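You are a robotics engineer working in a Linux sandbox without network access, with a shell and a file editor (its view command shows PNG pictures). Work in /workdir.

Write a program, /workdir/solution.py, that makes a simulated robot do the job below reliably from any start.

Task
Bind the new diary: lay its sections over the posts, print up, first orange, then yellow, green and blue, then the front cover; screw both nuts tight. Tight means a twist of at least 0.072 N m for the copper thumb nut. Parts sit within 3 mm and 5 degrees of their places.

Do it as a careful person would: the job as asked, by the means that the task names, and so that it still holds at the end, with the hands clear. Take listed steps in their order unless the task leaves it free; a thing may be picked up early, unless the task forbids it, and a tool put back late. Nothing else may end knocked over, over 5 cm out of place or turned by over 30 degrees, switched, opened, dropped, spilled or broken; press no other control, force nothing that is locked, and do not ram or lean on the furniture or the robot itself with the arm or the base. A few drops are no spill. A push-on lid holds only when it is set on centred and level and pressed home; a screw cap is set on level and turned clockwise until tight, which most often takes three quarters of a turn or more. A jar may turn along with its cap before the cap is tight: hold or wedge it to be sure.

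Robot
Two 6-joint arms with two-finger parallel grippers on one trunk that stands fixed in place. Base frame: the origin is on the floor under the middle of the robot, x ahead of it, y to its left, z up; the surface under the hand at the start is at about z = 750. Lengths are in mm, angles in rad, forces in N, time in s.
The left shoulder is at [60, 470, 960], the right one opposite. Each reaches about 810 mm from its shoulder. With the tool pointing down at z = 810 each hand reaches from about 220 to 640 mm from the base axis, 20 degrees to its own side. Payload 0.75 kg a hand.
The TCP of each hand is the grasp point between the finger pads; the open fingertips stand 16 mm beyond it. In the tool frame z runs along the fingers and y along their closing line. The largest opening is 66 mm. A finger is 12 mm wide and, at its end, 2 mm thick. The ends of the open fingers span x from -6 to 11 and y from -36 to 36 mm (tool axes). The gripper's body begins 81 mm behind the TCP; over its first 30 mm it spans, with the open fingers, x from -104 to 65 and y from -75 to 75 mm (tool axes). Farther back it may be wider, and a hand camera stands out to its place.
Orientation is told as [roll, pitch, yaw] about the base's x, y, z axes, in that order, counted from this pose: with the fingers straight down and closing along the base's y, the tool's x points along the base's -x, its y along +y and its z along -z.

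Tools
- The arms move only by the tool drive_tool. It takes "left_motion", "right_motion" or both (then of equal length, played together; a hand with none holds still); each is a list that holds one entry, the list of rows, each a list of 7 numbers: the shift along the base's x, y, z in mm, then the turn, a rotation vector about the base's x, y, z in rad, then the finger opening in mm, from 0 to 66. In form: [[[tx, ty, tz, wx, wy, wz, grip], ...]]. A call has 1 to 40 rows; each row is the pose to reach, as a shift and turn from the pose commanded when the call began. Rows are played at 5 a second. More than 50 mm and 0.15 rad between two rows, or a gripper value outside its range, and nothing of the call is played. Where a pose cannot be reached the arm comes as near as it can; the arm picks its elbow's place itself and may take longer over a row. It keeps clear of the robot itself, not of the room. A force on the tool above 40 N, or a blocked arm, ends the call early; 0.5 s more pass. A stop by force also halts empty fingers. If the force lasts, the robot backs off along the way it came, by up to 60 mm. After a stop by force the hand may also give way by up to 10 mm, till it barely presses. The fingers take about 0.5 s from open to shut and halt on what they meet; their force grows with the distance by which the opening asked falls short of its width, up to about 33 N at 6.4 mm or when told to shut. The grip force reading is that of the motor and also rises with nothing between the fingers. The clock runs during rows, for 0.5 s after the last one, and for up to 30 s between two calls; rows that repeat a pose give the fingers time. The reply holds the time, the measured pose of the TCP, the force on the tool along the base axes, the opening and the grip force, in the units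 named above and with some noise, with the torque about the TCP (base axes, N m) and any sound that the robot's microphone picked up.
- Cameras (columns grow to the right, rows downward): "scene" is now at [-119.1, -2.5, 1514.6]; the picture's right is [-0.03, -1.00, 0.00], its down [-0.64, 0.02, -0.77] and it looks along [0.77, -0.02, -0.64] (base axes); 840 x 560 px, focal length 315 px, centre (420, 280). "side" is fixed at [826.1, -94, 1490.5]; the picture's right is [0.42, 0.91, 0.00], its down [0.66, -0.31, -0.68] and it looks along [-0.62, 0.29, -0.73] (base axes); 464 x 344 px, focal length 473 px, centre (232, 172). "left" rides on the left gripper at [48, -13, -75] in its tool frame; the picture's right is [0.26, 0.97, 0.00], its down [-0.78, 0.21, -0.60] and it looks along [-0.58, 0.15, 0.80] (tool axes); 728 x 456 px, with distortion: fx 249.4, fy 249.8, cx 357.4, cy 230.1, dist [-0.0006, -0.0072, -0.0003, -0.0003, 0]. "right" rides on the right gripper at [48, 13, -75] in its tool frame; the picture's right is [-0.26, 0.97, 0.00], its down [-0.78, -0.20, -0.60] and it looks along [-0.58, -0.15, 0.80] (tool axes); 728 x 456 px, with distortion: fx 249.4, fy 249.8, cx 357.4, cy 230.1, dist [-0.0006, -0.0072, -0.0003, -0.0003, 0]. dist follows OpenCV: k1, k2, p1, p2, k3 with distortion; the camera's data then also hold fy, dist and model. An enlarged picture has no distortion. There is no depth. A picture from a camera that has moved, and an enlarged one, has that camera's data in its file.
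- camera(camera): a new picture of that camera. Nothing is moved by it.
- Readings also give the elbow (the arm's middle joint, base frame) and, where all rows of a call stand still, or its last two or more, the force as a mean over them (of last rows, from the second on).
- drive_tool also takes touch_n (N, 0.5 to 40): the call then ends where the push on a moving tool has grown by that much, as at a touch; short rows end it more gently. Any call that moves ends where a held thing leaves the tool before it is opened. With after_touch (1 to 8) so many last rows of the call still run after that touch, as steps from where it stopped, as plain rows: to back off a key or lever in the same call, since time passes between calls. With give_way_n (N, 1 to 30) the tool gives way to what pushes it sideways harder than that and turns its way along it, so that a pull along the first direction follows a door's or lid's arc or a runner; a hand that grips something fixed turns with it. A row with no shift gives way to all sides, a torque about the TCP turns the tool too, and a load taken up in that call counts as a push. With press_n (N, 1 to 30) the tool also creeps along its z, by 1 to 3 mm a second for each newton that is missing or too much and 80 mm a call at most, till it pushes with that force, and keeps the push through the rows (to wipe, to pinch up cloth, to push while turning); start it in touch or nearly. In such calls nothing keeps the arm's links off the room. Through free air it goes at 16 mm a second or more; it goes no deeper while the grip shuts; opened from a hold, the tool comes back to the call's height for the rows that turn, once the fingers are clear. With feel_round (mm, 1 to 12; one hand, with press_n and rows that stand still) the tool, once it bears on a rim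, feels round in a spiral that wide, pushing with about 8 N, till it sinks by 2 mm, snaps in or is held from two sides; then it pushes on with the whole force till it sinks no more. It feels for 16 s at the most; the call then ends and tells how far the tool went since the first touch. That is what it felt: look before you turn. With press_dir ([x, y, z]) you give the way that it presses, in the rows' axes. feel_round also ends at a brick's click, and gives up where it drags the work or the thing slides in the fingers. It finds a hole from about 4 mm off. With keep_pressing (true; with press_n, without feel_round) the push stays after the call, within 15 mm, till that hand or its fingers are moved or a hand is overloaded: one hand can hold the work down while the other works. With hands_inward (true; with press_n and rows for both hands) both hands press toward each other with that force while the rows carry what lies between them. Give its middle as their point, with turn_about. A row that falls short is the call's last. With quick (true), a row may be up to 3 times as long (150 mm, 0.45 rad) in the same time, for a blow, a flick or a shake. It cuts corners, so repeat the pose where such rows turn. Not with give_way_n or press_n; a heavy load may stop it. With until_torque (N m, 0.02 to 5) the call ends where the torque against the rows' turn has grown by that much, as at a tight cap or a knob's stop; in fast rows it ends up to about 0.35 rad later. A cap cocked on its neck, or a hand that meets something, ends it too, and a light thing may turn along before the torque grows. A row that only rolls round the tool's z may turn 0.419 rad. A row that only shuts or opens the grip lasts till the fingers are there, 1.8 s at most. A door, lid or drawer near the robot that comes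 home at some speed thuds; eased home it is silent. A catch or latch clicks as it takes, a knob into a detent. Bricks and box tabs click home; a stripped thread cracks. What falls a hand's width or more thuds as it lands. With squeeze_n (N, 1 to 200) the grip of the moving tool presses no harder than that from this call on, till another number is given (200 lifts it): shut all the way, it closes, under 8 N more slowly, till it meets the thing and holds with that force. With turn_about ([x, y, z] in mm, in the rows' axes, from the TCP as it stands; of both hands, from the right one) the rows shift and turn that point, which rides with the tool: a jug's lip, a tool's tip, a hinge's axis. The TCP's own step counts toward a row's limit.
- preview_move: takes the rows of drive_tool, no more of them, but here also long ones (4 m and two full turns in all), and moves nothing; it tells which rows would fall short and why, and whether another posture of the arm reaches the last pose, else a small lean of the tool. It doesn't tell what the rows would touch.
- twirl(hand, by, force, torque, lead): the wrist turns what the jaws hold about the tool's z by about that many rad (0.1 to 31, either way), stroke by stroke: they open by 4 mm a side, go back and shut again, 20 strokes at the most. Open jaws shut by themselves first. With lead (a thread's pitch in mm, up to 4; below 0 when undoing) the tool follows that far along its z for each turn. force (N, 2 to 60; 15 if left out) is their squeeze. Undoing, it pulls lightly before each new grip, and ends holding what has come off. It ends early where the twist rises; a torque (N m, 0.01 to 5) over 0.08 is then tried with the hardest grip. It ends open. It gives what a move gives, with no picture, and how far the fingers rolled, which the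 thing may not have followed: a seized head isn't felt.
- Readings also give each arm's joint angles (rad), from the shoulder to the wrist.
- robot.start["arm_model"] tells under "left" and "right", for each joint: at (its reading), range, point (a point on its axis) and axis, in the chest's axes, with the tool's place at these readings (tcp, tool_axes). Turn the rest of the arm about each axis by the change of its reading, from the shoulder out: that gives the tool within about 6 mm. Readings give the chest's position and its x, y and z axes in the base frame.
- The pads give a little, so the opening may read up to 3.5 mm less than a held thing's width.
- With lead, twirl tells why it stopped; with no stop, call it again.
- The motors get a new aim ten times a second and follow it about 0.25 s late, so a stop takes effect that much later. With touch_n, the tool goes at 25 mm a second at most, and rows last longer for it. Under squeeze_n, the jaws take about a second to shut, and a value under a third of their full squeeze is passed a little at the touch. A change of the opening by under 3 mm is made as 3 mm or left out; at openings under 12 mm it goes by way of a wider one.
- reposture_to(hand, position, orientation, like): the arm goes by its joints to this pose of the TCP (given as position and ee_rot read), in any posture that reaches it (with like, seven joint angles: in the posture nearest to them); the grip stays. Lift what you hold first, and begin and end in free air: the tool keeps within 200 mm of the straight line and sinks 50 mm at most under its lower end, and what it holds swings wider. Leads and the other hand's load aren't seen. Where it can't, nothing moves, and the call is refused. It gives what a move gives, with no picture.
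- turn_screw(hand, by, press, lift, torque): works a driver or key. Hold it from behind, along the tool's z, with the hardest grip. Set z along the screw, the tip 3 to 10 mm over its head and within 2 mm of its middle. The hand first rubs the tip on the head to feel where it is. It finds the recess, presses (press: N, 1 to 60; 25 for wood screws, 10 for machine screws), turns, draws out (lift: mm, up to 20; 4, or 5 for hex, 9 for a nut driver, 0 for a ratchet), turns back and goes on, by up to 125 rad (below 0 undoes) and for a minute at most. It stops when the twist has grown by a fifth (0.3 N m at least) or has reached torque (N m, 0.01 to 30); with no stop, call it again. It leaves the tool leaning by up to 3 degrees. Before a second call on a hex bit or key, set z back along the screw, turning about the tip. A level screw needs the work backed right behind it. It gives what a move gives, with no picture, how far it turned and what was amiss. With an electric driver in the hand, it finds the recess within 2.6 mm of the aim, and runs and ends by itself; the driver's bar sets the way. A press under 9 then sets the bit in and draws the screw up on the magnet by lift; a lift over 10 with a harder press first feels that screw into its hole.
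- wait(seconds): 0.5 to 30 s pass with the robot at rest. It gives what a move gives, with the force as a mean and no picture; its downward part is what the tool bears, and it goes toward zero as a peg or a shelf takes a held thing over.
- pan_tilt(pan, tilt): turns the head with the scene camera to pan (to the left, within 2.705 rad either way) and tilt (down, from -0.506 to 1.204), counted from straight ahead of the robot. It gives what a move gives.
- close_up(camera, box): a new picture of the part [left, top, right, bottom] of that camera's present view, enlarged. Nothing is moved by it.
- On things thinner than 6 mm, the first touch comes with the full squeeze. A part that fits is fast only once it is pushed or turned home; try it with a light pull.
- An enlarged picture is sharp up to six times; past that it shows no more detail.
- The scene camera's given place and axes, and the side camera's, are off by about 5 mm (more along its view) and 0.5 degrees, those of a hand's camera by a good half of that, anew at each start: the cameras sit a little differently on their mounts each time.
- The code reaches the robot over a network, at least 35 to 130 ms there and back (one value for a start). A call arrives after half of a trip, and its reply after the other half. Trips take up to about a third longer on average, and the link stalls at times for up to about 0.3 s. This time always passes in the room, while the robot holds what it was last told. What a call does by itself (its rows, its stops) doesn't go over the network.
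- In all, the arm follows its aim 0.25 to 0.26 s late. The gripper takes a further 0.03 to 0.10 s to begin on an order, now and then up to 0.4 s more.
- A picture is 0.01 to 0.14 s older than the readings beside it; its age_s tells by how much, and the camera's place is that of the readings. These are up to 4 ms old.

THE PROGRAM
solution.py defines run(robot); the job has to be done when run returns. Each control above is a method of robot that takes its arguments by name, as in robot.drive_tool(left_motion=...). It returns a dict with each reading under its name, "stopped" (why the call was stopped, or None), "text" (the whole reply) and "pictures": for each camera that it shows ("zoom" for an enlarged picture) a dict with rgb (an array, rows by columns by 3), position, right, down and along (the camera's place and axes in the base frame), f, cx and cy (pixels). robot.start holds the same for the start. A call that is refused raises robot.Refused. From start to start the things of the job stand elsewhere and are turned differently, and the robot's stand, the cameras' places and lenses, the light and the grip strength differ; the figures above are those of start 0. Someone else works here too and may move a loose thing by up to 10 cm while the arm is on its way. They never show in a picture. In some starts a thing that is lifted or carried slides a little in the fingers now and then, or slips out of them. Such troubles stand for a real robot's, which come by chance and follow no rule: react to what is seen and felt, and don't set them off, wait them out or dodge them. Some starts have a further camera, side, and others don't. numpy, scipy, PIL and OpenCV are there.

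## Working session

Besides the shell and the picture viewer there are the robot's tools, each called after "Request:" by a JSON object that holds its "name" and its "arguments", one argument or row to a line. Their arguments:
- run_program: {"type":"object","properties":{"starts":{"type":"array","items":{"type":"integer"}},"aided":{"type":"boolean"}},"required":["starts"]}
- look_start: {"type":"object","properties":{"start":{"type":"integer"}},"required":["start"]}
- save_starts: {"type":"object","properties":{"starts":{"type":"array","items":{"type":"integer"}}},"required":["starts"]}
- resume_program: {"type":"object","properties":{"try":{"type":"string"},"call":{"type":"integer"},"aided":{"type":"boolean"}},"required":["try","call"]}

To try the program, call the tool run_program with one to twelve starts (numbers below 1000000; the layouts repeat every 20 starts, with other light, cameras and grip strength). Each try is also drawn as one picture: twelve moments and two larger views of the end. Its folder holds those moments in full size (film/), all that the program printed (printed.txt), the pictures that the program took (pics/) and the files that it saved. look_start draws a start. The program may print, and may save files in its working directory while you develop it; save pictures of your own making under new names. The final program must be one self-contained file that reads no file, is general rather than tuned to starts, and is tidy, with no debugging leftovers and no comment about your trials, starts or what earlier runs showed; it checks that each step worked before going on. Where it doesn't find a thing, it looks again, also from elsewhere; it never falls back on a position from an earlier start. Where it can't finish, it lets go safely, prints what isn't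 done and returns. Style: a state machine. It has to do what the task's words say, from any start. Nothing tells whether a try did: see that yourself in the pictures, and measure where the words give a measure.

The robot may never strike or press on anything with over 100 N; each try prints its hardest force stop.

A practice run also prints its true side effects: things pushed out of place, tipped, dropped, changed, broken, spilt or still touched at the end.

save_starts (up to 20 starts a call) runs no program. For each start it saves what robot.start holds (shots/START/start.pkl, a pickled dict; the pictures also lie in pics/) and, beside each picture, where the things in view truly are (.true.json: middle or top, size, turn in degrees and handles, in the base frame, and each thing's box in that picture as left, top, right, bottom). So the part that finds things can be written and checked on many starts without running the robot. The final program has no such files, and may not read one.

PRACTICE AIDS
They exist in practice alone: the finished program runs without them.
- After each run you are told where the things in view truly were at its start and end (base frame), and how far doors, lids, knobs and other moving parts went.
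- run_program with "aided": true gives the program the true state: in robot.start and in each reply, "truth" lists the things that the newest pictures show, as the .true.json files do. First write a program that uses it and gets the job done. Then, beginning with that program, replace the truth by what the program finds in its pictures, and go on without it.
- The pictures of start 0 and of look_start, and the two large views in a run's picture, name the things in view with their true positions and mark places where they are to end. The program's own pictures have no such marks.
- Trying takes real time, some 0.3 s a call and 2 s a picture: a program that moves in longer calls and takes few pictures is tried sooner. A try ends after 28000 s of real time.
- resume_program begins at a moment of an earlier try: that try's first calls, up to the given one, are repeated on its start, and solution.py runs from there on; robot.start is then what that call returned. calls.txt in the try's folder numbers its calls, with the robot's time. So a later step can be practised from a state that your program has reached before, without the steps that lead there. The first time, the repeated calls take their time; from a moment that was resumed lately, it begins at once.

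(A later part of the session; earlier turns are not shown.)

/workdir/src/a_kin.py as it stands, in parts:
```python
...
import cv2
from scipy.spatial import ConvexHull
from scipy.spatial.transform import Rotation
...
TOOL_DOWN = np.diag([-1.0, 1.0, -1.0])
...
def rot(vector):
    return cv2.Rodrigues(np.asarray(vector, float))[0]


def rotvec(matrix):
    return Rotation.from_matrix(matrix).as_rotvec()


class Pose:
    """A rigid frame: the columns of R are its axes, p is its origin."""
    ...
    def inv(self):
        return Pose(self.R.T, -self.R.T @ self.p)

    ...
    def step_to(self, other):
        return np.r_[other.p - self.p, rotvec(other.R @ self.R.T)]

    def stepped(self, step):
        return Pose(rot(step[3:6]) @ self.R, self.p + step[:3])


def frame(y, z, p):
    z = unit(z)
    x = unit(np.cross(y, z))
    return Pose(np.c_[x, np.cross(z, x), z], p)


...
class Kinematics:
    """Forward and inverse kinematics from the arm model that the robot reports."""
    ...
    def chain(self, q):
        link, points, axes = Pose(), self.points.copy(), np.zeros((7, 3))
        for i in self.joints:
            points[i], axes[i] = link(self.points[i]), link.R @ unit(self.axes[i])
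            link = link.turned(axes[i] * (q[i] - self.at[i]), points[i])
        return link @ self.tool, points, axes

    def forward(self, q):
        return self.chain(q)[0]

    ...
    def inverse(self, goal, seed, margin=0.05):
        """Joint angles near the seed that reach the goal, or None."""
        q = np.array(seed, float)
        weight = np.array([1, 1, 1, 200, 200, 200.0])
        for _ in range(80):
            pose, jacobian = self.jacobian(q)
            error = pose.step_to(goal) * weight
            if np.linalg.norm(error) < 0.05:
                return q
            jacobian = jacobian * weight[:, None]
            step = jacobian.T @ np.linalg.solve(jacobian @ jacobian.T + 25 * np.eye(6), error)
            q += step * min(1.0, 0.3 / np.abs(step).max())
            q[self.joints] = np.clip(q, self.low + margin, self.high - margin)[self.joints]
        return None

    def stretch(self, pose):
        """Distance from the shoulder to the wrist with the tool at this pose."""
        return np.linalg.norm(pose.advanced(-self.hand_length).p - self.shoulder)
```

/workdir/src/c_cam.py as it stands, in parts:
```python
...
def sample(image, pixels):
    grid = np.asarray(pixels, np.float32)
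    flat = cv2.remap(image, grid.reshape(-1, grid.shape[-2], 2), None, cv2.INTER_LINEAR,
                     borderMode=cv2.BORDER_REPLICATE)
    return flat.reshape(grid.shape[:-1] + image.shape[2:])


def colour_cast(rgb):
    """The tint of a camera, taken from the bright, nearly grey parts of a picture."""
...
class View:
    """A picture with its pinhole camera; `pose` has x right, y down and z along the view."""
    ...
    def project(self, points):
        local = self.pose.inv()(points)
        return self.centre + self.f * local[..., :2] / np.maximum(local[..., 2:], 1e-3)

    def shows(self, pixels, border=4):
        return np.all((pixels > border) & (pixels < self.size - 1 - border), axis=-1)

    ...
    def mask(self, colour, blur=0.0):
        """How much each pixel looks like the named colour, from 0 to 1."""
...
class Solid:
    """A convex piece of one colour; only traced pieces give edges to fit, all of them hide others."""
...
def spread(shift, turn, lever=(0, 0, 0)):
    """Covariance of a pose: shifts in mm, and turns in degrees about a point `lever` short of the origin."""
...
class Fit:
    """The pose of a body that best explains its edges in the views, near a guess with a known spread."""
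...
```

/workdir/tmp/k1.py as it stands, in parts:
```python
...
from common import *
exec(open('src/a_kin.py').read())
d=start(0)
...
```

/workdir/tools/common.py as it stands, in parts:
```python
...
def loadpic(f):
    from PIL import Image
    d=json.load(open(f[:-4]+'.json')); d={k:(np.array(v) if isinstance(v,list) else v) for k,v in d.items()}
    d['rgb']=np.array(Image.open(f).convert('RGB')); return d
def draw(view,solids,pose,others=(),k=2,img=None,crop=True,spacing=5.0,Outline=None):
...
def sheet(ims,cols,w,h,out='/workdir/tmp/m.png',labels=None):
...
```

```bash
cd /workdir; python3 - <<'E'
s=open('src/a_kin.py').read()
s=s.replace("from scipy.spatial import ConvexHull","from scipy.optimize import least_squares, linear_sum_assignment\nfrom scipy.spatial import ConvexHull")
s=s.replace('''    def stretch(self, pose):''','''    def load(self, q):
        """Rough torque of the arm's own weight about each joint, in N m."""
        tool, points, axes = self.chain(q)
        torque = np.zeros(7)
        for last, mass, centre in ((1, 0.8, (points[1] + points[3]) / 2), (3, 0.7, (points[3] + points[5]) / 2),
                                   (6, 0.8, tool([-10, 0, -120]))):
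            arm = (centre - points)[:last + 1] / 1000
            torque[:last + 1] += 9.81 * mass * (arm[:, 0] * axes[:last + 1, 1] - arm[:, 1] * axes[:last + 1, 0])
        return torque

    def stretch(self, pose):''')
s=s.replace("if np.linalg.norm(error) < 0.05:","if np.linalg.norm(error) < 0.02:")
open('src/a_kin.py','w').write(s)
E
cat > src/b_arm.py <<'E'


class Trouble(Exception):
    """A step did not work out."""


class Arm:
    """One arm, driven to true poses: calibration, sag and joint friction are allowed for."""

    SAG = np.array([0, 2.8, 0, 2.8, 1.5, 1.5, 0]) * 1e-3      # rad per N m
    STICTION = np.array([5, 11, 0, 6, 2, 2.5, 3.5]) * 1e-3    # rad that a command leads a moving joint

    def __init__(self, rig, side):
        self.rig, self.side = rig, side
        start = rig.robot.start
        chest = Pose(np.array(start["chest axes"]).T, start["chest position"])
        self.kin = Kinematics(start["arm_model"][side], chest)
        self.offsets, self.flex, self.hand = np.zeros(7), np.zeros(7), Pose()
        self.given_mount = self.mount = None
        self.grip = 66.0
        self.cargo = np.zeros((0, 3))
        self.aim, self.wish, self.in_step = self.read_pose, self.joints, False
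        self.push, self.extra = np.zeros(7), np.zeros((2, 7))

    def read(self, name):
        return np.array(self.rig.reading[f"{self.side}_{name}"], float)

    @property
    def gap(self):
        return float(self.read("finger_gap"))

    @property
    def read_pose(self):
        turn = Rotation.from_euler("xyz", self.read("ee_rot")).as_matrix()
        return Pose(turn @ TOOL_DOWN, self.read("position"))

    def joints_at(self, read_pose):
        coarse = self.read("joint angles")
        fine = self.kin.inverse(read_pose, coarse, -0.1)
        return coarse if fine is None else fine

    @property
    def joints(self):
        return self.joints_at(self.read_pose)

    def true_pose(self, q):
        return self.kin.forward(q + self.offsets + self.flex * self.kin.load(q)) @ self.hand

    @property
    def pose(self):
        return self.true_pose(self.joints)

    @property
    def goal(self):
        return self.true_pose(self.wish)

    def solve(self, goal, seed=None):
        """Joint readings at which the tool truly stands at the goal, or None."""
        seed = self.wish if seed is None else seed
        q = self.kin.inverse(goal @ self.hand.inv(), seed + self.offsets, 0.06)
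        return None if q is None else q - self.offsets - self.flex * self.kin.load(q)

    def require(self, goal, seed=None):
        q = self.solve(goal, seed)
        if q is None:
            raise Trouble(f"the {self.side} arm does not reach")
        return q

    def command(self, q):
        """The pose to ask for so that the joints arrive at q."""
        self.push = np.clip(self.push + (q - self.wish) / 0.0015, -1, 1)
        self.wish = q
        extra = (self.extra[0] * (1 - self.push) + self.extra[1] * (1 + self.push)) / 2
        return self.kin.forward(np.clip(q - self.SAG * self.kin.load(q) + self.STICTION * self.push + extra,
                                        self.kin.low, self.kin.high))

    def follow(self, path, grips=None, **options):
        """Drive through the joint positions, one to a row."""
        grips = [self.grip] * len(path) if grips is None else grips
        for first in range(0, len(path), 40):
            poses = [self.command(q) for q in path[first:first + 40]]
            rows = [[*map(float, self.aim.step_to(pose)), float(grip)] for pose, grip in zip(poses, grips[first:])]
            reply = self.rig.call("drive_tool", **{f"{self.side}_motion": [rows]}, **options)
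            self.aim, self.grip = poses[-1], rows[-1][-1]
            if reply["stopped"]:
                self.lose_step()
                raise Trouble(f"the {self.side} arm was stopped: {reply['stopped']}")

    def lose_step(self):
        """After a move that ended by itself the commanded pose can only be estimated."""
        self.wish, self.push, self.extra, self.in_step = self.joints, np.zeros(7), np.zeros((2, 7)), False
        self.aim = self.command(self.wish)

    def regain_step(self):
        """In free air, an absolute command makes the commanded pose known again."""
        if not self.in_step:
            self.aim = self.command(self.wish)
            self.rig.call("reposture_to", hand=self.side, position=self.aim.p.tolist(), like=self.wish.tolist(),
                          orientation=Rotation.from_matrix(self.aim.R @ TOOL_DOWN).as_euler("xyz").tolist())
            self.in_step = True

    def trace(self, poses, grips=None, **options):
        path = [self.wish]
        for pose in poses:
            path.append(self.require(pose, path[-1]))
        self.follow(path[1:], grips, **options)

    def move(self, *goals, speed=15.0, **options):
        """Straight lines through the goals; the speed is in mm a row."""
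        poses = [self.goal]
        for goal in goals:
            start, step = poses[-1], poses[-1].step_to(goal)
            count = int(max(np.linalg.norm(step[:3]), 200 * np.linalg.norm(step[3:])) / speed) + 1
            poses += [start.stepped(step * (i + 1) / count) for i in range(count)]
        self.trace(poses[1:], **options)

    def swing(self, end, floor):
        """A free move in joint space, raised at the shoulder so that hand and cargo stay above the floor."""
        self.regain_step()
        self.extra[:] = 0
        path = self.wish + np.linspace(0, 1, 41)[:, None] * (end - self.wish)
        hull = np.vstack([HAND_HULL, self.cargo])
        lowest = np.array([self.true_pose(q)(hull)[:, 2].min() for q in path])
        lack = np.maximum(np.linspace(min(floor, lowest[0]), min(floor, lowest[-1]), 41) - lowest, 0)
        bump = np.sin(np.linspace(0, np.pi, 41))
        radius = np.array([np.linalg.norm((self.kin.forward(q).p - self.kin.shoulder)[:2]) for q in path])
        path[:, 1] -= bump * np.max(lack[1:-1] / bump[1:-1] / np.maximum(radius[1:-1], 200))
        poses = [self.kin.forward(q) for q in path]
        steps = np.array([a.step_to(b) for a, b in zip(poses, poses[1:])])
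        effort = np.max([np.linalg.norm(steps[:, :3], axis=1) / 24, np.linalg.norm(steps[:, 3:], axis=1) / 0.08,
                         np.abs(np.diff(path, axis=0)).max(1) / 0.1], axis=0)
        effort = np.r_[0, np.cumsum(effort + 1e-6)]
        count = int(effort[-1]) + 3
        times = effort[-1] * (1 - np.cos(np.pi * np.arange(1, count + 1) / count)) / 2
        self.follow(np.stack([np.interp(times, effort, joint) for joint in path.T], axis=1))

    def settle(self, goal, tolerance=0.7, points=((0, 0, 0),), weights=(1, 1, 1), tries=6):
        """Correct the joints until the given tool points are at the goal; returns what is left."""
        target = self.require(goal)
        if np.abs(target - self.wish).max() > 1e-3:
            self.move(goal, speed=4)
        for attempt in range(tries + 1):
            q = self.joints
            miss = np.linalg.norm((self.true_pose(q)(points) - goal(points)) * weights, axis=1).max()
            error, driven = target - q, np.abs(self.push) > 0.9
            for row, sign in enumerate((-1, 1)):
                learn = driven & (self.push * sign > 0)
                self.extra[row] = np.clip(self.extra[row] + 0.8 * error * learn, -0.02, 0.02)
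            if miss < tolerance or attempt == tries:
                break
            self.push = np.where(np.abs(error) > 0.0007, np.sign(error), 0)
            self.follow([target] * 2)
        self.wish, self.push = q, np.zeros(7)
        self.follow([q])
        return miss

    def set_grip(self, opening, rows=3, **options):
        self.follow([self.wish] * rows, [opening] * rows, **options)

    def body(self):
        return hand_solids(self.gap), self.pose
E
cat > src/d_shapes.py <<'E'


# ---------------------------------------------------------------- shapes
# Parts and cradle have x towards the head of the page, y towards the spine and z out of the print.

def box(xs, ys, zs, colour, traced=True):
    return Solid([(x, y, z) for x in xs for y in ys for z in zs], colour, traced)


def round_solid(rings, colour, centre=(0, 0), traced=True):
    angles = np.arange(24) * np.pi / 12
    return Solid([(centre[0] + r * np.cos(a), centre[1] + r * np.sin(a), z) for r, z in rings for a in angles],
                 colour, traced)


def finger(gap, side, levels, colour, traced):
    return Solid([(x, side * (gap / 2 + y), z) for z, xs, ys in levels for x in xs for y in ys], colour, traced)


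def finger_tips(gap):
    """The ends of the fingers, exact enough to be fitted."""
    tip = [(15.8, (0.1, 10.2), (0, 1.2)), (-20, (-6.4, 19.9), (0, 8.0))]
    root = [(-19, (-25, 25), (-1, 30)), (-50, (-25, 25), (-1, 30))]
    return [finger(gap, side, levels, "black", levels is tip) for side in (-1, 1) for levels in (tip, root)]


def finger_solids(gap):
    """The fingers with a margin, as things that hide others."""
    levels = [(18, (-2.5, 12.5), (-0.5, 3.5)), (-45, (-16, 30), (-0.5, 17)), (-60, (-20, 32), (-0.5, 32)),
              (-81, (-20, 30), (-0.5, 34))]
    return [finger(gap, side, pair, "black", False) for side in (-1, 1) for pair in (levels[:2], levels[1:])]


HAND_BODY = [box(*span, "black", False) for span in (
    ((-25, 35), (-75, 75), (-115, -81)), ((-104, -25), (-24, 24), (-135, -81)),
    ((30, 66), (-30, 30), (-100, -65)), ((-35, 35), (-45, 45), (-230, -115)))]
HAND_HULL = np.vstack([solid.corners for solid in HAND_BODY + finger_solids(66)])


def hand_solids(gap):
    return finger_solids(gap) + HAND_BODY


# The cradle's origin is the middle of the back cover's upper face.
CRADLE_HEIGHT = 53.0
POSTS = np.array([[-40.0, 42.5, 29.0], [40.0, 42.5, 29.0]])
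CRADLE = [
    box((-70, 70), (-51, 33), (0, 0.2), "white"),
    box((-76, 76), (-54.5, 54.5), (-3, 0), "navy", False),
    box((-88.4, 88.4), (55.1, 67), (-53, 0), "brown"),
    box((-76.6, 76.6), (-25, 55.1), (-53, -3), "brown", False),
    *(box((76.6 * s, 88.4 * s), (-64.9, 55.1), (-53, 0), "brown") for s in (-1, 1)),
    *(box((60.5 * s, 76.6 * s), (-64.9, -55.1), (-53, 0), "brown") for s in (-1, 1)),
    *(box((60.5 * s, 76.6 * s), (-55.1, -25), (-53, -3), "brown", False) for s in (-1, 1)),
    *(round_solid([(2.5, 0), (2.5, 28), (1.5, 29)], "copper", post[:2], False) for post in POSTS),
]

# The sorter's origin is the middle of its foot, with x along the slots and z up.
SLOTS = 38.0 * np.arange(-2, 3)
SORTER = [box((-60, 60), (-90, 90), (0, 8), "wood"),
          *(box((-60, 60), (y + 3.5 * s, y + 8.5 * s), (8, 40), "wood", False) for y in SLOTS for s in (-1, 1))]


class Part:
    """A section or the front cover; its origin is its middle."""

    def __init__(self, name, colour, length, width, thickness):
        self.name, self.colour = name, colour
        self.half = x, y, z = np.array([length, width, thickness]) / 2
        self.holes = POSTS * [1, 1, 0] - Z * z
        self.corners = box((-x, x), (-y, y), (-z, z), colour).corners
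        if colour == "navy":
            self.solids = [Solid(self.corners, colour)]
        else:
            self.solids = [*(box((-x, x), (-y, y), (s * z, s * (z - 0.7)), colour) for s in (-1, 1)),
                           box((-x, x), (-y, y), (0.7 - z, z - 0.7), "white")]

    def in_slot(self, y):
        return Pose(np.c_[-X, -Z, -Y], [0, y, 8 + self.half[1]])


PARTS = [*(Part(f"the {colour} section", colour, 148, 105, 5) for colour in ("orange", "yellow", "green", "blue")),
         Part("the front cover", "navy", 152, 109, 3)]
E
cat > src/e_rig.py <<'E'


# ---------------------------------------------------------------- the robot

class Rig:
    """Both arms and the cameras, with the latest readings."""

    def __init__(self, robot):
        self.robot, self.reading = robot, robot.start
        self.left, self.right = self.arms = Arm(self, "left"), Arm(self, "right")
        self.wide, self.casts, self.scene_error = {}, {}, Pose()

    def call(self, name, **arguments):
        try:
            reply = getattr(self.robot, name)(**arguments)
        except self.robot.Refused as refusal:
            raise Trouble(f"{name} was refused: {refusal}") from None
        if "left_position" in reply:
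            self.reading = reply
        return reply

    def prepare_cameras(self):
        """Aim the head at the desk, and note each camera's lens, tint and mount."""
        self.call("pan_tilt", pan=0.0, tilt=0.92)
        for name in ("scene", "left", "right"):
            picture = self.call("camera", camera=name)["pictures"][name]
            self.wide[name], self.casts[name] = View(picture), colour_cast(picture["rgb"])
        for arm in self.arms:
            arm.given_mount = arm.mount = arm.read_pose.inv() @ self.wide[arm.side].pose

    def look(self, points, arm=None, margin=20.0):
        """An enlarged view of the points, from the scene camera or from an arm's camera."""
        name = arm.side if arm else "scene"
        wide = self.wide[name]
        if arm:
            wide.pose = arm.pose @ arm.mount
        pixels = wide.project(np.reshape(points, (-1, 1, 3)) + margin * np.r_[np.eye(3), -np.eye(3)]).reshape(-1, 2)
        low, high = np.clip([pixels.min(0), pixels.max(0)], 0, wide.size)
        half = wide.size / 2 * np.clip(np.max((high - low) / wide.size), 1 / 6, 0.98)
        middle = np.clip((low + high) / 2, half, wide.size - half)
        frame_box = [int(round(v)) for v in (*(middle - half), *(middle + half))]
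        view = View(self.call("close_up", camera=name, box=frame_box)["pictures"]["zoom"], self.casts[name])
        if arm:
            view.joints = arm.joints_at(view.pose @ arm.given_mount.inv())
            view.pose = arm.true_pose(view.joints) @ arm.mount
        else:
            view.pose = view.pose @ self.scene_error
        return view


def camera_posture(arm, target, azimuth, elevation, distance, roll=0.0):
    """Joints that show the target between the open fingers, seen along the azimuth; angles in degrees."""
    azimuth, elevation, roll = np.radians([azimuth, elevation, roll])
    ahead = np.array([np.cos(azimuth), np.sin(azimuth), 0])
    along = ahead * np.cos(elevation) - Z * np.sin(elevation)
    camera = frame(ahead + Z, along, target - distance * along) @ Pose(rot(Z * roll) @ rot(-0.35 * X))
    return upright_posture(arm, camera @ arm.mount.inv())


def upright_posture(arm, goal):
    """Joints for a goal with the wrist bent downwards and the arm not fully stretched, or None."""
    q = arm.solve(goal, np.array([0.8, 0.2, 0, 1.6, 0, 1.3, 0])) if arm.kin.stretch(goal) < LONGEST_STRETCH else None
    return q if q is not None and q[5] > 0.15 else None


LONGEST_STRETCH = 598.0


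def calibrate(rig, cradle, sightings):
    """Adjust joint offsets, camera mounts and the cradle's pose so that all sightings agree.

    A sighting is (arm or None, view, fit, whether the fit is of the arm's own finger tips).
    """
    degree = np.radians(1)
    arm_scale = np.r_[degree * np.array([1, 1, 0, 1, 2, 2, 2]), degree * np.array([0, .15, 0, .15, .5, .5, 0]),
                      [1.0] * 3, [0.5 * degree] * 3, [2.5] * 3, [0.4 * degree] * 3]
    scale = np.r_[15, 15, 2, 0, 0, 3 * degree, 5, 5, 8, [0.5 * degree] * 3, arm_scale, arm_scale]
    free, records = scale > 0, []
    for arm, view, fit, of_fingers in sightings:
        doubt = spread(0.15, 0.2) if of_fingers else spread(0.35 if arm else 0.1, 0.15)
        records.append((arm, view, view.pose.inv() @ fit.pose, of_fingers, arm and arm.kin.load(view.joints),
                        np.linalg.inv(np.linalg.cholesky(4 * fit.covariance + doubt))))

    def errors(numbers):
        values = np.zeros(len(scale))
        values[free] = numbers * scale[free]
        placed, rig.scene_error = cradle.stepped(values[:6]), Pose().stepped(values[6:12])
        for arm, own in zip(rig.arms, np.split(values[12:], 2)):
            arm.offsets, arm.flex = own[:7], own[7:14]
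            arm.hand, arm.mount = Pose().stepped(own[14:20]), arm.given_mount.stepped(own[20:])
        rows = []
        for arm, view, seen, of_fingers, load, whiten in records:
            if arm:
                tool = arm.kin.forward(view.joints + arm.offsets + arm.flex * load) @ arm.hand
                rows.append(whiten @ (tool if of_fingers else placed).step_to(tool @ arm.mount @ seen))
            else:
                rows.append(whiten @ placed.step_to(view.pose @ rig.scene_error @ seen))
        return placed, np.array(rows)

    def residuals(numbers):
        rows = errors(numbers)[1]
        return np.r_[(rows / (1 + np.sum(rows ** 2, axis=1, keepdims=True) / 16) ** 0.3).ravel(), numbers]

    placed, rows = errors(least_squares(residuals, np.zeros(free.sum()), max_nfev=30, ftol=1e-4).x)
    return placed, np.linalg.norm(rows, axis=1)


# ---------------------------------------------------------------- finding things on the desk

TABLE = 750.0
DESK = np.stack(np.meshgrid(np.arange(200.0, 660, 5), np.arange(-420.0, 440, 5), [0.0]), -1).reshape(-1, 3)


def flat_pose(position, yaw):
    return Pose(rot(Z * np.radians(yaw)), position)


def on_desk(shift, turn):
    """The spread of a thing that stands on the desk."""
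    return spread([shift, shift, 0.7], [0.2, 0.2, turn])


def sweep(view, points, colours, yaw):
    """For each place on the desk and each colour, how well that colour fits at each of the points."""
    pixels = view.project(DESK[:, None] + flat_pose(None, yaw)(points))
    return np.stack([sample(view.mask(colour, 1.5), pixels) * view.shows(pixels) for colour in colours], axis=1)


def cradle_guesses(view, table):
    """Likely cradle poses: a brown rim on three sides, with something else inside and the desk beyond."""
    rim = [(x, y, 0) for x in (-82, 82) for y in range(-55, 61, 23)] + [(x, 61, 0) for x in range(-60, 61, 24)]
    rest = [(x, y, 0) for x in (-40, 0, 40) for y in (-35, 0, 22)] + [(-20, -75, 0), (0, -75, 0)]
    rest += [(104, y, 0) for y in (-40, 0, 40)] + [(x, 96, 0) for x in (-40, 0, 40)]
    found = []
    for yaw in range(-40, 41, 5):
        brown = sweep(view, np.array(rim + rest) + Z * (table + CRADLE_HEIGHT), ["brown"], yaw)[:, 0]
        score = brown[:, :len(rim)].mean(1) - brown[:, len(rim):].mean(1)
        found.append((score.max(), flat_pose(DESK[score.argmax()] + Z * (table + CRADLE_HEIGHT), yaw)))
    return [pose for _, pose in sorted(found, key=lambda entry: -entry[0])[:2]]


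def sorter_guesses(view, table, parts):
    """Likely sorter poses, each with the slot of every part that should still stand in it."""
    points = [(x, y + side, table + z) for y in SLOTS for x in (-66, -5, 30, 66) for z, side in ((80, 0), (100, 0))]
    found = []
    for yaw in range(-40, 41, 4):
        fits = sweep(view, points, [part.colour for part in parts], yaw)
        fits = fits.reshape(len(DESK), len(parts), len(SLOTS), -1).mean(-1)
        score = np.minimum(fits.max(2).sum(1), np.sort(fits.max(1))[:, -len(parts):].sum(1))
        for _ in range(2):
            best = score.argmax()
            rows, slots = linear_sum_assignment(-fits[best])
            found.append((fits[best][rows, slots].sum(), flat_pose(DESK[best] + Z * table, yaw), tuple(slots)))
            score[np.linalg.norm(DESK - DESK[best], axis=1) < 30] = 0
    guesses = []
    for _, pose, slots in sorted(found, key=lambda entry: -entry[0]):
        if all(slots != other or np.linalg.norm(pose.p - place.p) > 25 for place, other in guesses):
            guesses.append((pose, slots))
    return [(pose, dict(zip(parts, SLOTS[list(slots)]))) for pose, slots in guesses[:3]]


def moved_solids(solids, pose):
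    return [Solid(pose(solid.corners), solid.colour, solid.traced) for solid in solids]


def filled_sorter(slots):
    return SORTER + [solid for part, y in slots.items() for solid in moved_solids(part.solids, part.in_slot(y))]
E
cat > src/x_debug.py <<'E'


# ---- development layer
import pickle, time, traceback
np.set_printoptions(precision=2,suppress=True,linewidth=170)
LOG=dict(fits=[],moves=[],notes=[]); CALLS=[0]; TRUTH={}; RIG=[None]
KNOWN=('time_s','left_','right_','chest','head pan','left joints allow','right joints allow')
def extra(r): return [l for l in r['text'].split('\n') if not l.startswith(KNOWN)]
def _truth(r):
    if r.get('truth'):
        TRUTH['nuts']=[]
        for t in r['truth']:
            if 'nut' in t['name']: TRUTH['nuts'].append(t)
            else: TRUTH[t['name'].split()[0] if 'travel' not in t['name'] else 'x']=t
def tr(n):
    t=TRUTH.get(n)
    return t and ([(x['centre'],x['yaw'],x['tilt']) for x in t] if n=='nuts' else (t['centre'],t['yaw'],t['tilt'],t['foot_top_z']))
_call=Rig.call
def call(self,name,**a):
    if RIG[0] is None: RIG[0]=self; _truth(self.robot.start)
    CALLS[0]+=1
    r=_call(self,name,**a); _truth(r)
    if name not in('close_up','camera','preview_move') and (extra(r) or r['stopped']): print('   [%d] %s:'%(CALLS[0],name),extra(r),r['stopped'])
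    return r
Rig.call=call
_look=Rig.look
def look(self,points,arm=None,*a,**k):
    v=_look(self,points,arm,*a,**k); v.number=CALLS[0]; v.cast=self.casts[arm.side if arm else 'scene']
    LOG.setdefault('views',[]).append((v.number,arm and arm.side,(v.pose.R,v.pose.p),v.cast,dict(TRUTH))); return v
Rig.look=look
_fit=Fit.__init__
def _S(ss): return [(s.corners.astype('f4'),s.colour,s.traced) for s in ss]
def fit(self,views,solids,guess,prior,others=(),*a,**k):
    _fit(self,views,solids,guess,prior,others,*a,**k)
    st=traceback.extract_stack(); who=[f.name for f in st if not f.name.startswith('<')][-2]
    LOG['fits'].append(dict(who=who,views=[(v.number,(v.pose.R,v.pose.p),v.cast) for v in views],solids=_S(solids),guess=(guess.R,guess.p),prior=prior,others=[(_S(s),(p.R,p.p)) for s,p in others],pose=(self.pose.R,self.pose.p),q=self.quality,n=self.support,a=a,k=k))
    d=guess.step_to(self.pose)
    print('   fit%d %s %s q%.2f n%d d'%(len(LOG['fits'])-1,who,[v.number for v in views],self.quality,self.support),d[:3].round(1),np.degrees(d[3:]).round(1))
Fit.__init__=fit
_follow=Arm.follow
def follow(self,path,*a,**k):
    _follow(self,path,*a,**k)
    if self.in_step: LOG['moves'].append((CALLS[0],self.side,len(path),self.joints_at(self.aim),self.joints,self.wish.copy(),self.push.copy(),self.kin.load(self.wish),len(self.cargo)))
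Arm.follow=follow
_settle=Arm.settle
def settle(self,*a,**k):
    n=CALLS[0]; m=_settle(self,*a,**k); print('   [%d] settle %s miss %.2f calls %d'%(CALLS[0],self.side,m,CALLS[0]-n)); return m
Arm.settle=settle
def say(a,tag=''):
    e=a.goal.step_to(a.pose)
    print('   [%d]'%CALLS[0],tag,a.side,'p',a.pose.p.round(1),'err',e[:3].round(1),np.degrees(e[3:]).round(1),'F',a.read('wrist_force'),'T',a.read('torque'),'gap',a.gap,a.read('gripper_force'))
_run=run
def run(robot):
    try: _run(robot)
    finally:
        pickle.dump(LOG,open('log.pkl','wb'))
        print(' '*2600)
E
cat > tmp/e5.py <<'E'
def run(robot):
    rig=Rig(robot); L,R=rig.arms
    park={a:upright_posture(a,Pose(TOOL_DOWN,[270,440*np.sign(a.kin.shoulder[1]),1030])) for a in rig.arms}
    for a in rig.arms: a.swing(park[a],890)
    rig.prepare_cameras()
    v=rig.look(DESK[[0,91,-92,-1]]+Z*TABLE,margin=40)
    f=max((Fit([v],CRADLE,g,on_desk(8,4)) for g in cradle_guesses(v,TABLE)),key=lambda f:f.quality)
    C=flat_pose(f.pose.p*[1,1,0]+Z*803,np.degrees(rotvec(f.pose.R)[2]))
    corners=C(np.vstack([s.corners for s in CRADLE]))
    v=rig.look(corners); sight=[(None,v,Fit([v],CRADLE,C,spread(5,0.6,C.p-v.pose.p)),False)]
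    for a in rig.arms:
        d=C.p-a.kin.shoulder; az=np.degrees(np.arctan2(d[1],d[0])); sg=np.sign(az)
        for k,(da,el,roll) in enumerate(((0,75,-100),(-40,50,-40),(35,45,0),(0,85,0),(0,40,20),(-35,65,70),(30,60,110),(0,75,150))):
            for dist in range(230,520,20):
                q=camera_posture(a,C.p,az+sg*da,el-(dist-230)*0.12,dist,roll*sg)
                if q is not None and a.true_pose(q)(HAND_HULL)[:,2].min()>895: break
            else: continue
            a.swing(q,890); a.follow([q]); print(dist,q)
            v=rig.look(corners,a,margin=35)
            f=Fit([v],CRADLE,C,spread(5,3,C.p-v.pose.p),[(finger_solids(a.gap),a.pose)])
            if f.quality>0.5: sight.append((a,v,f,False))
            if k in(0,3,6):
                v=rig.look(a.pose([[5,y,z] for y in(-36,36) for z in(16,-20)]),a,margin=8); T=a.true_pose(v.joints)
                f=Fit([v],finger_tips(a.gap),T,spread(2.5,0.3,T.p-v.pose.p))
                if f.quality>0.5: sight.append((a,v,f,True))
        a.swing(park[a],890)
    t=time.time(); C,res=calibrate(rig,C,sight); print('cal',time.time()-t,res)
    print('cradle',C.p,np.degrees(rotvec(C.R)),tr('back'),'scene',rig.scene_error.p,np.degrees(rotvec(rig.scene_error.R)))
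    for a in rig.arms:
        e=a.given_mount.step_to(a.mount); print(a.side,np.degrees(a.offsets),np.degrees(a.flex),'hand',a.hand.p,np.degrees(rotvec(a.hand.R)),'mount',e[:3],np.degrees(e[3:]))
    v=rig.look(DESK[[0,91,-92,-1]]+Z*TABLE,margin=40)
    f,slots=max(((Fit([v],filled_sorter(s),g,on_desk(8,4)),s) for g,s in sorter_guesses(v,C.p[2]-53,PARTS)),key=lambda e:e[0].quality)
    print('sorter',f.pose.p,np.degrees(rotvec(f.pose.R)),list(slots.values()))
    S=filled_sorter(slots); v=rig.look(f.pose(np.vstack([s.corners for s in S]))); f=Fit([v],S,f.pose,on_desk(3,2)+spread(1,0.3))
    print('sorter',f.pose.p,np.degrees(rotvec(f.pose.R)),tr('letter'))
E
cat > tools/mk.sh <<'E'
#!/bin/sh
cd /workdir; cat src/a_kin.py src/b_arm.py src/c_cam.py src/d_shapes.py src/e_rig.py "$@" > solution.py; python3 -m py_compile solution.py
E
chmod +x tools/mk.sh; tools/mk.sh tmp/e5.py src/x_debug.py
cat > tools/show.py <<'E'
"""show.py RUN fit-indices... : overlay logged fits (env REFIT=1 refits; W,H,COLS set the sheet)"""
import sys,os; sys.path.insert(0,'/workdir/tools')
from common import *
for f in ['a_kin','b_arm','c_cam','d_shapes','e_rig']: exec(open(f'/workdir/src/{f}.py').read())
def rundir(r): return r if os.path.isdir(r) else sorted(glob.glob(f'/workdir/runs/*{r}'))[-1]
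def getview(run,n,pose,cast):
    v=View(loadpic(f'{run}/pics/{n:03d}_zoom.png'),cast); v.pose=Pose(*pose); return v
def getfit(run,F):
    S=lambda ss:[Solid(*s) for s in ss]
    return [getview(run,*v) for v in F['views']],S(F['solids']),Pose(*F['guess']),F['prior'],[(S(s),Pose(*p)) for s,p in F['others']]
if __name__=='__main__':
    run=rundir(sys.argv[1]); log=pickle.load(open(run+'/log.pkl','rb')); ims=[];lab=[]
    for i in sys.argv[2:]:
        if i[0]=='p': ims.append(loadpic(glob.glob(f'{run}/pics/{int(i[1:]):03d}_*.png')[0])['rgb']); lab.append(i); continue
        F=log['fits'][int(i)]; vs,S,g,pr,oth=getfit(run,F); pose=Pose(*F['pose'])
        if os.environ.get('REFIT'):
            f=Fit(vs,S,g,pr,oth,*F['a'],**F['k']); pose=f.pose; print(i,f.quality,f.support,g.step_to(pose))
        for v in vs: ims.append(draw(v,S,pose,oth,Outline=Outline,crop=not os.environ.get('FULL'))); lab.append(f"{i} {F['who']} {F['q']:.2f}")
    e=os.environ.get; sheet(ims,int(e('COLS',min(3,len(ims)))),int(e('W',500)),int(e('H',380)),labels=lab)
E
```

```text
(no output)
```

Request:
{"name": "run_program", "arguments": {
  "starts": [0,1,17],
  "aided": true
}}

```text
start 0: the program ran to its end; ended at 131 s after 68 calls; force stops 0; side effects: none; picture: runs/010_start0/film.png
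truly, at the start (base frame, mm): orange diary section middle [389.0, 193.0, 810.0], turned -93.0 degrees; yellow diary section middle [394.0, 307.0, 810.0], turned -93.0 degrees; green diary section middle [387.0, 155.0, 810.0], turned -93.0 degrees; blue diary section middle [392.0, 269.0, 810.0], turned -93.0 degrees; front cover middle [390.0, 231.0, 812.0], turned 87.0 degrees; copper thumb nut middle [494.0, 171.0, 755.0], turned -21.0 degrees; copper thumb nut middle [372.0, 65.0, 755.0], turned -143.0 degrees; back cover middle [405.0, -47.0, 816.0], turned -90.0 degrees; binding cradle middle [405.0, -46.0, 776.0], turned -90.0 degrees; letter sorter middle [390.0, 231.0, 770.0], turned -93.0 degrees; red travel brush middle [377.0, 498.0, 811.0], turned -90.0 degrees; blue travel brush middle [433.0, 498.0, 811.0], turned -90.0 degrees; january card middle [574.0, -105.0, 750.0], turned -98.0 degrees; ink pad lid middle [584.0, 250.0, 765.0], turned to -0.0 degrees (shut 0.0, open 175.0); swatch card middle [582.0, 25.0, 750.0], turned -79.0 degrees; ink pad middle [585.0, 250.0, 756.0], turned -90.0 degrees
truly, at the end (base frame, mm): orange diary section middle [389.0, 193.0, 810.0], turned -93.0 degrees; yellow diary section middle [394.0, 307.0, 810.0], turned -93.0 degrees; green diary section middle [387.0, 155.0, 810.0], turned -93.0 degrees; blue diary section middle [392.0, 269.0, 810.0], turned -93.0 degrees; front cover middle [390.0, 231.0, 812.0], turned 87.0 degrees; copper thumb nut middle [494.0, 171.0, 755.0], turned -21.0 degrees; copper thumb nut middle [372.0, 65.0, 755.0], turned -143.0 degrees; red travel brush middle [377.0, 498.0, 811.0], turned -90.0 degrees; blue travel brush middle [433.0, 498.0, 811.0], turned -90.0 degrees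; brush holder middle [405.0, 498.0, 753.0], turned -90.0 degrees; mixing dish middle [385.0, 603.0, 748.0], turned -90.0 degrees; letter sorter middle [390.0, 231.0, 770.0], turned -93.0 degrees; water pot lid middle [520.0, 488.0, 745.0], turned -90.0 degrees; steel water pot middle [520.0, 563.0, 757.0], turned -90.0 degrees; pencil middle [555.0, -320.0, 754.0], turned -87.0 degrees; water pot lid middle [595.0, 488.0, 745.0], turned -90.0 degrees
truly, parts that move: ink pad lid turns from 0 (shut) to 175 (open) degrees: -0 at the start, -0 to -0 on the way, -0 at the end; paint tin lid turns from 0 (shut) to 115 (open) degrees: -0 at the start, -0 to -0 on the way, -0 at the end

start 1: the program ran to its end; ended at 128 s after 64 calls; force stops 0; side effects: none; picture: runs/010_start1/film.png
truly, at the start (base frame, mm): orange diary section middle [455.0, -28.0, 810.0], turned -90.0 degrees; yellow diary section middle [455.0, 86.0, 810.0], turned -90.0 degrees; green diary section middle [455.0, -66.0, 810.0], turned -90.0 degrees; blue diary section middle [455.0, 48.0, 810.0], turned -90.0 degrees; front cover middle [455.0, 10.0, 812.0], turned 90.0 degrees; copper thumb nut middle [524.0, -146.0, 755.0], turned -35.0 degrees; copper thumb nut middle [470.0, -110.0, 755.0], turned 60.0 degrees; letter sorter middle [455.0, 10.0, 770.0], turned -90.0 degrees; back cover middle [455.0, -247.0, 816.0], turned -90.0 degrees; red travel brush middle [427.0, 298.0, 811.0], turned -90.0 degrees; binding cradle middle [455.0, -246.0, 776.0], turned -90.0 degrees; blue travel brush middle [483.0, 298.0, 811.0], turned -90.0 degrees; brush holder middle [455.0, 298.0, 753.0], turned -90.0 degrees; ink pad lid middle [634.0, 50.0, 765.0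], turned to -0.0 degrees (shut 0.0, open 175.0); ink pad middle [635.0, 50.0, 756.0], turned -90.0 degrees; water pot lid middle [570.0, 288.0, 745.0], turned -90.0 degrees
truly, at the end (base frame, mm): orange diary section middle [455.0, -28.0, 810.0], turned -90.0 degrees; yellow diary section middle [455.0, 86.0, 810.0], turned -90.0 degrees; green diary section middle [455.0, -66.0, 810.0], turned -90.0 degrees; blue diary section middle [455.0, 48.0, 810.0], turned -90.0 degrees; front cover middle [455.0, 10.0, 812.0], turned 90.0 degrees; copper thumb nut middle [524.0, -146.0, 755.0], turned -35.0 degrees; copper thumb nut middle [470.0, -110.0, 755.0], turned 60.0 degrees; red travel brush middle [427.0, 298.0, 811.0], turned -90.0 degrees; mixing dish middle [435.0, 403.0, 748.0], turned -90.0 degrees; blue travel brush middle [483.0, 298.0, 811.0], turned -90.0 degrees; back cover middle [455.0, -247.0, 816.0], turned -90.0 degrees; brush holder middle [455.0, 298.0, 753.0], turned -90.0 degrees; binding cradle middle [455.0, -246.0, 776.0], turned -90.0 degrees; steel water pot middle [570.0, 363.0, 757.0], turned -90.0 degrees; water pot lid middle [570.0, 288.0, 745.0], turned -90.0 degrees; pencil middle [605.0, -520.0, 754.0], turned -87.0 degrees
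truly, parts that move: ink pad lid turns from 0 (shut) to 175 (open) degrees: -0 at the start, -0 to -0 on the way, -0 at the end

start 17: the program ran to its end; ended at 132 s after 69 calls; force stops 0; side effects: none; picture: runs/010_start17/film.png
truly, at the start (base frame, mm): orange diary section middle [381.0, 30.0, 810.0], turned -110.0 degrees; yellow diary section middle [419.0, 137.0, 810.0], turned -110.0 degrees; green diary section middle [368.0, -6.0, 810.0], turned -110.0 degrees; blue diary section middle [407.0, 101.0, 810.0], turned -110.0 degrees; front cover middle [394.0, 66.0, 812.0], turned 70.0 degrees; copper thumb nut middle [495.0, -93.0, 755.0], turned 19.0 degrees; copper thumb nut middle [547.0, 12.0, 755.0], turned -107.0 degrees; letter sorter middle [394.0, 66.0, 770.0], turned -110.0 degrees; red travel brush middle [377.0, 348.0, 811.0], turned -90.0 degrees; back cover middle [405.0, -197.0, 816.0], turned -90.0 degrees; blue travel brush middle [433.0, 348.0, 811.0], turned -90.0 degrees; binding cradle middle [405.0, -196.0, 776.0], turned -90.0 degrees; brush holder middle [405.0, 348.0, 753.0], turned -90.0 degrees; ink pad lid middle [584.0, 100.0, 765.0], turned to -0.0 degrees (shut 0.0, open 175.0); ink pad middle [585.0, 100.0, 756.0], turned -90.0 degrees; water pot lid middle [520.0, 338.0, 745.0], turned -90.0 degrees
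truly, at the end (base frame, mm): orange diary section middle [381.0, 30.0, 810.0], turned -110.0 degrees; yellow diary section middle [419.0, 137.0, 810.0], turned -110.0 degrees; green diary section middle [368.0, -6.0, 810.0], turned -110.0 degrees; blue diary section middle [407.0, 101.0, 810.0], turned -110.0 degrees; front cover middle [394.0, 66.0, 812.0], turned 70.0 degrees; copper thumb nut middle [495.0, -93.0, 755.0], turned 19.0 degrees; copper thumb nut middle [547.0, 12.0, 755.0], turned -107.0 degrees; red travel brush middle [377.0, 348.0, 811.0], turned -90.0 degrees; blue travel brush middle [433.0, 348.0, 811.0], turned -90.0 degrees; mixing dish middle [385.0, 453.0, 748.0], turned -90.0 degrees; brush holder middle [405.0, 348.0, 753.0], turned -90.0 degrees; back cover middle [405.0, -197.0, 816.0], turned -90.0 degrees; steel water pot middle [520.0, 413.0, 757.0], turned -90.0 degrees; binding cradle middle [405.0, -196.0, 776.0], turned -90.0 degrees; water pot lid middle [520.0, 338.0, 745.0], turned -90.0 degrees; pencil middle [555.0, -470.0, 754.0], turned -87.0 degrees
truly, parts that move: ink pad lid turns from 0 (shut) to 175 (open) degrees: -0 at the start, -0 to -0 on the way, -0 at the end; paint tin lid turns from 0 (shut) to 115 (open) degrees: -0 at the start, -0 to -0 on the way, -0 at the end
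```

```bash
cd /workdir; cat runs/010_start1/printed.txt | sed 's/np.float64//g; s/  */ /g'; for s in 0 17; do tail -12 runs/010_start$s/printed.txt | sed 's/np.float64//g; s/  */ /g'; done
```

```text
 fit0 run [9] q0.63 n105 d [ 6.1 1.3 -0.1] [ 0. -0. 0.]
 fit1 run [9] q0.64 n106 d [ 6.1 -3.7 -0.1] [0. 0. 4.9]
 fit2 run [10] q0.85 n379 d [ 7.2 -3.3 -10.3] [-0.1 0.2 -0.1]
390 [ 1.22 0.72 0. 0.66 -0.41 1.19 -1.72]
 fit3 run [13] q0.81 n241 d [11.7 -1.7 8.2] [ 0.9 -3.9 -2.3]
 fit4 run [14] q0.69 n83 d [-1.7 1.2 4.3] [-0.2 -0.2 -0.1]
490 [ 1.79 1.03 0. 0.57 -1.03 1.62 0.58]
 fit5 run [17] q0.82 n263 d [-12.2 -23.1 32.3] [ 0.2 -4.4 -3.2]
350 [ 0.71 0.89 0. 0.67 0.65 1.19 -1.35]
 fit6 run [20] q0.70 n313 d [ 2.1 9.5 -22.8] [ 2.9 -3.9 -1.4]
270 [ 1.02 0.83 0. 0.85 0.18 0.79 -0.09]
 fit7 run [23] q0.75 n297 d [-4.2 3. -3.5] [ 2.2 -4.6 -2.6]
370 [ 1.26 0.74 0. 0.72 -0.26 1.06 1.72]
 fit8 run [26] q0.86 n291 d [ 3.1 -4.6 12.7] [ 1.2 -5. -2.1]
410 [0.55 0.87 0. 0.72 1.02 1.38 0.37]
 fit9 run [29] q0.74 n229 d [ -0.1 11.6 -29.5] [ 3.3 -3.2 -1.1]
 fit10 run [30] q0.62 n75 d [0.5 4.1 1.8] [ 0.2 -0. -0.1]
330 [0.99 0.84 0. 0.59 0.23 1.01 2.19]
 fit11 run [33] q0.81 n341 d [ 6.2 3.7 -1.5] [ 2.2 -4.5 -1.2]
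230 [ 0.74 0.11 0. 1.91 -0.44 0.93 -1.51]
 fit12 run [37] q0.98 n285 d [-5.5 6.2 -0.5] [ 1.9 1.2 -1.2]
 fit13 run [38] q0.61 n71 d [-0.6 2.8 0.8] [ 0.1 -0.2 0.5]
250 [ 0.96 0.18 0. 1.86 -0.61 1.15 0.53]
 fit14 run [41] q0.88 n327 d [-6.2 -1.1 -1.5] [ 0.9 0.8 -1.4]
230 [ 0.19 0.03 0. 2.09 0.56 0.79 -1.55]
 fit15 run [44] q0.94 n357 d [5.4 1.8 6.8] [ 1.8 -0. -2.1]
230 [ 0.51 0.56 0. 1.13 -0. 1.65 -0.26]
 fit16 run [47] q0.98 n317 d [-0.4 5.2 2.1] [ 1.3 0.2 -1.1]
 fit17 run [48] q0.58 n71 d [2.4 0.1 2.3] [-0.2 -0.2 0.3]
250 [ 0.38 -0.25 0. 2.47 0.54 0.34 -0.55]
 fit18 run [51] q0.82 n346 d [ 3.2 -4.8 3.1] [ 1.8 -0.1 -2.5]
230 [ 0.51 -0.03 0. 2.1 0.06 0.65 1.48]
 fit19 run [54] q0.84 n312 d [-5.5 -0.1 0.9] [ 1.1 0.9 -1.9]
250 [-0.01 0.14 0. 2. 0.82 1.09 0.11]
 fit20 run [57] q0.91 n286 d [ 3.9 -1.6 4.9] [ 1. 0.1 -2.1]
 fit21 run [58] q0.67 n78 d [ 0.4 -2.9 -0.7] [-0.4 -0. 0.4]
230 [ 0.37 -0.06 0. 2.17 0.4 0.58 1.91]
 fit22 run [61] q0.98 n294 d [-4.2 1.5 3. ] [ 1.1 1. -1.8]
cal 2.262913942337036 [0.63 3.4 0.7 1.74 1.11 0.85 1.24 1.22 0.38 1.94 0.62 1. 1.29 0.54 0.49 2.65 2.37 0.82 0.23 0.96 0.86]
cradle [ 453.77 -247.12 803.22] [0. 0. 0.17] ([455.0, -247.0, 816.0], -90.0, 0, [800.0, 832.0]) scene [ -1.51 3.16 -14.65] [ 0.08 -0.2 -0.14]
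left [-1.46 -0.14 0. -0.35 4.04 1.41 1.39] [ 0. -0.02 0. -0. 0.12 -0.1 0. ] hand [-0.93 0.17 -0.12] [-0.12 -0.09 -0.09] mount [-0.69 -0.69 4.48] [ 0.14 -0.08 -0.04]
right [ 0.71 0.05 0. -0.2 -1.83 0.36 -0.71] [ 0. 0.02 0. -0.02 0.11 0.16 0. ] hand [-1.28 0.47 0.44] [ 0.06 0.18 -0.04] mount [1.47 1.59 1.38] [-0.48 0.08 0.29]
 fit23 run [63] q0.49 n124 d [13.1 4.9 -0.1] [-0. 0. 0.]
 fit24 run [63] q0.58 n155 d [-6.6 4.9 -0.1] [-0. 0. -4.]
 fit25 run [63] q0.59 n155 d [23. 4.9 -0. ] [-0. 0. -4.]
sorter [453.03 9.89 750.21] [-0.01 0.04 0.02] [(-38.0), (76.0), (-76.0), (38.0), (0.0)]
 fit26 run [64] q0.81 n721 d [-0.5 0.1 0.9] [0. 0.5 0. ]
sorter [452.5 9.99 751.09] [0.04 0.57 0.06] ([455.0, 10.0, 770.0], -90.0, 0, [750.0, 790.0])
 
 fit24 run [65] q0.99 n308 d [-5.2 0.1 -4.1] [-2.7 0.1 4.2]
cal 1.6281962394714355 [0.66 1.46 2.02 2.38 2.56 1.35 0.64 1.01 1.46 2.02 1.09 1.14 0.66 0.52 1.36 0.85 0.48 0.33 1.05 0.77 0.61 0.57 0.65]
cradle [410.85 -43.69 802.93] [ 0. 0. -0.08] ([405.0, -47.0, 816.0], -90.0, 0, [800.0, 832.0]) scene [-3.76 -0.72 0.17] [ 0.05 -0.3 -0.45]
left [ 0.24 0.77 0. -0.29 -2.71 -0.39 -0.39] [ 0. -0.02 0. -0.01 -0.45 -0. 0. ] hand [-1. -0.78 0.12] [-0.51 0.2 0.02] mount [-2. 2.55 3.14] [ 0.32 -0.09 -0.18]
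right [ 0.17 0.08 0. -0.3 0.6 -2.31 2.94] [ 0. 0. 0. -0. 0.01 -0.03 0. ] hand [-0.7 0.03 0.6 ] [0.27 0.11 0.18] mount [-2.32 -2.51 0.67] [-0.18 -0.2 0.2 ]
 fit25 run [67] q0.78 n278 d [2.3 5. 0.3] [ 0.1 0. -2.7]
 fit26 run [67] q0.57 n202 d [-0.6 3.1 0.2] [ 0.1 0. -2.7]
 fit27 run [67] q0.78 n278 d [27.1 15. 0.5] [ 0.1 0. -10.7]
sorter [397.27 235.02 750.28] [ 0.07 0.03 -2.68] [(-38.0), (76.0), (-76.0), (38.0), (0.0)]
 fit28 run [68] q0.82 n784 d [-1.1 -0.2 2. ] [ 0.2 0.1 -0. ]
sorter [396.18 234.8 752.3 ] [ 0.23 0.11 -2.7 ] ([390.0, 231.0, 770.0], -93.0, 0, [750.0, 790.0])
 
 fit24 run [66] q0.97 n317 d [-2.3 17.6 2.6] [ 1.9 -0. -2.6]
cal 3.054891586303711 [0.79 0.93 0.56 1.32 1.99 1.43 1.21 1.5 0.7 1.56 1.39 0.66 0.87 0.72 3.5 1.28 0.62 0.62 1.81 0.49 1.01 1.82 0.89]
cradle [ 398.91 -195.19 802.03] [ 0. 0. -0.02] ([405.0, -197.0, 816.0], -90.0, 0, [800.0, 832.0]) scene [-4.57 7.1 7.71] [-0.46 -0.64 -0.05]
left [ 0.37 0.73 0. -0.22 -2.13 2.48 2.63] [ 0. -0.03 0. -0.06 0.07 -0.09 0. ] hand [-1.64 -0.42 0.74] [-0.16 0.22 -0.16] mount [ 2.09 1.81 -3.8 ] [ 0.24 0.02 -0.31]
right [ 0.82 0.19 0. 0.04 -1.59 1.33 -1.28] [ 0. -0.02 0. 0.01 -0.01 0.09 0. ] hand [-1.52 0.7 0.28] [ 0.08 -0.09 -0.08] mount [ 4.64 -2.13 -2.75] [-0.2 0.04 0.13]
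 fit25 run [68] q0.82 n281 d [-2.1 3. 0.4] [-0. 0. 0.]
 fit26 run [68] q0.65 n206 d [1.2 3.9 0.2] [0. 0. 0.]
 fit27 run [68] q0.82 n281 d [27.7 3. 0.5] [ -0. 0.1 -11.9]
sorter [387.71 68.02 749.52] [ -0.03 0.05 -19.94] [(-38.0), (76.0), (-76.0), (38.0), (0.0)]
 fit28 run [69] q0.85 n844 d [0. 0.1 1.7] [ 0.2 -0.1 -0. ]
sorter [387.72 68.14 751.18] [ 0.14 -0.03 -19.95] ([394.0, 66.0, 770.0], -110.0, 0, [750.0, 790.0])
 
```

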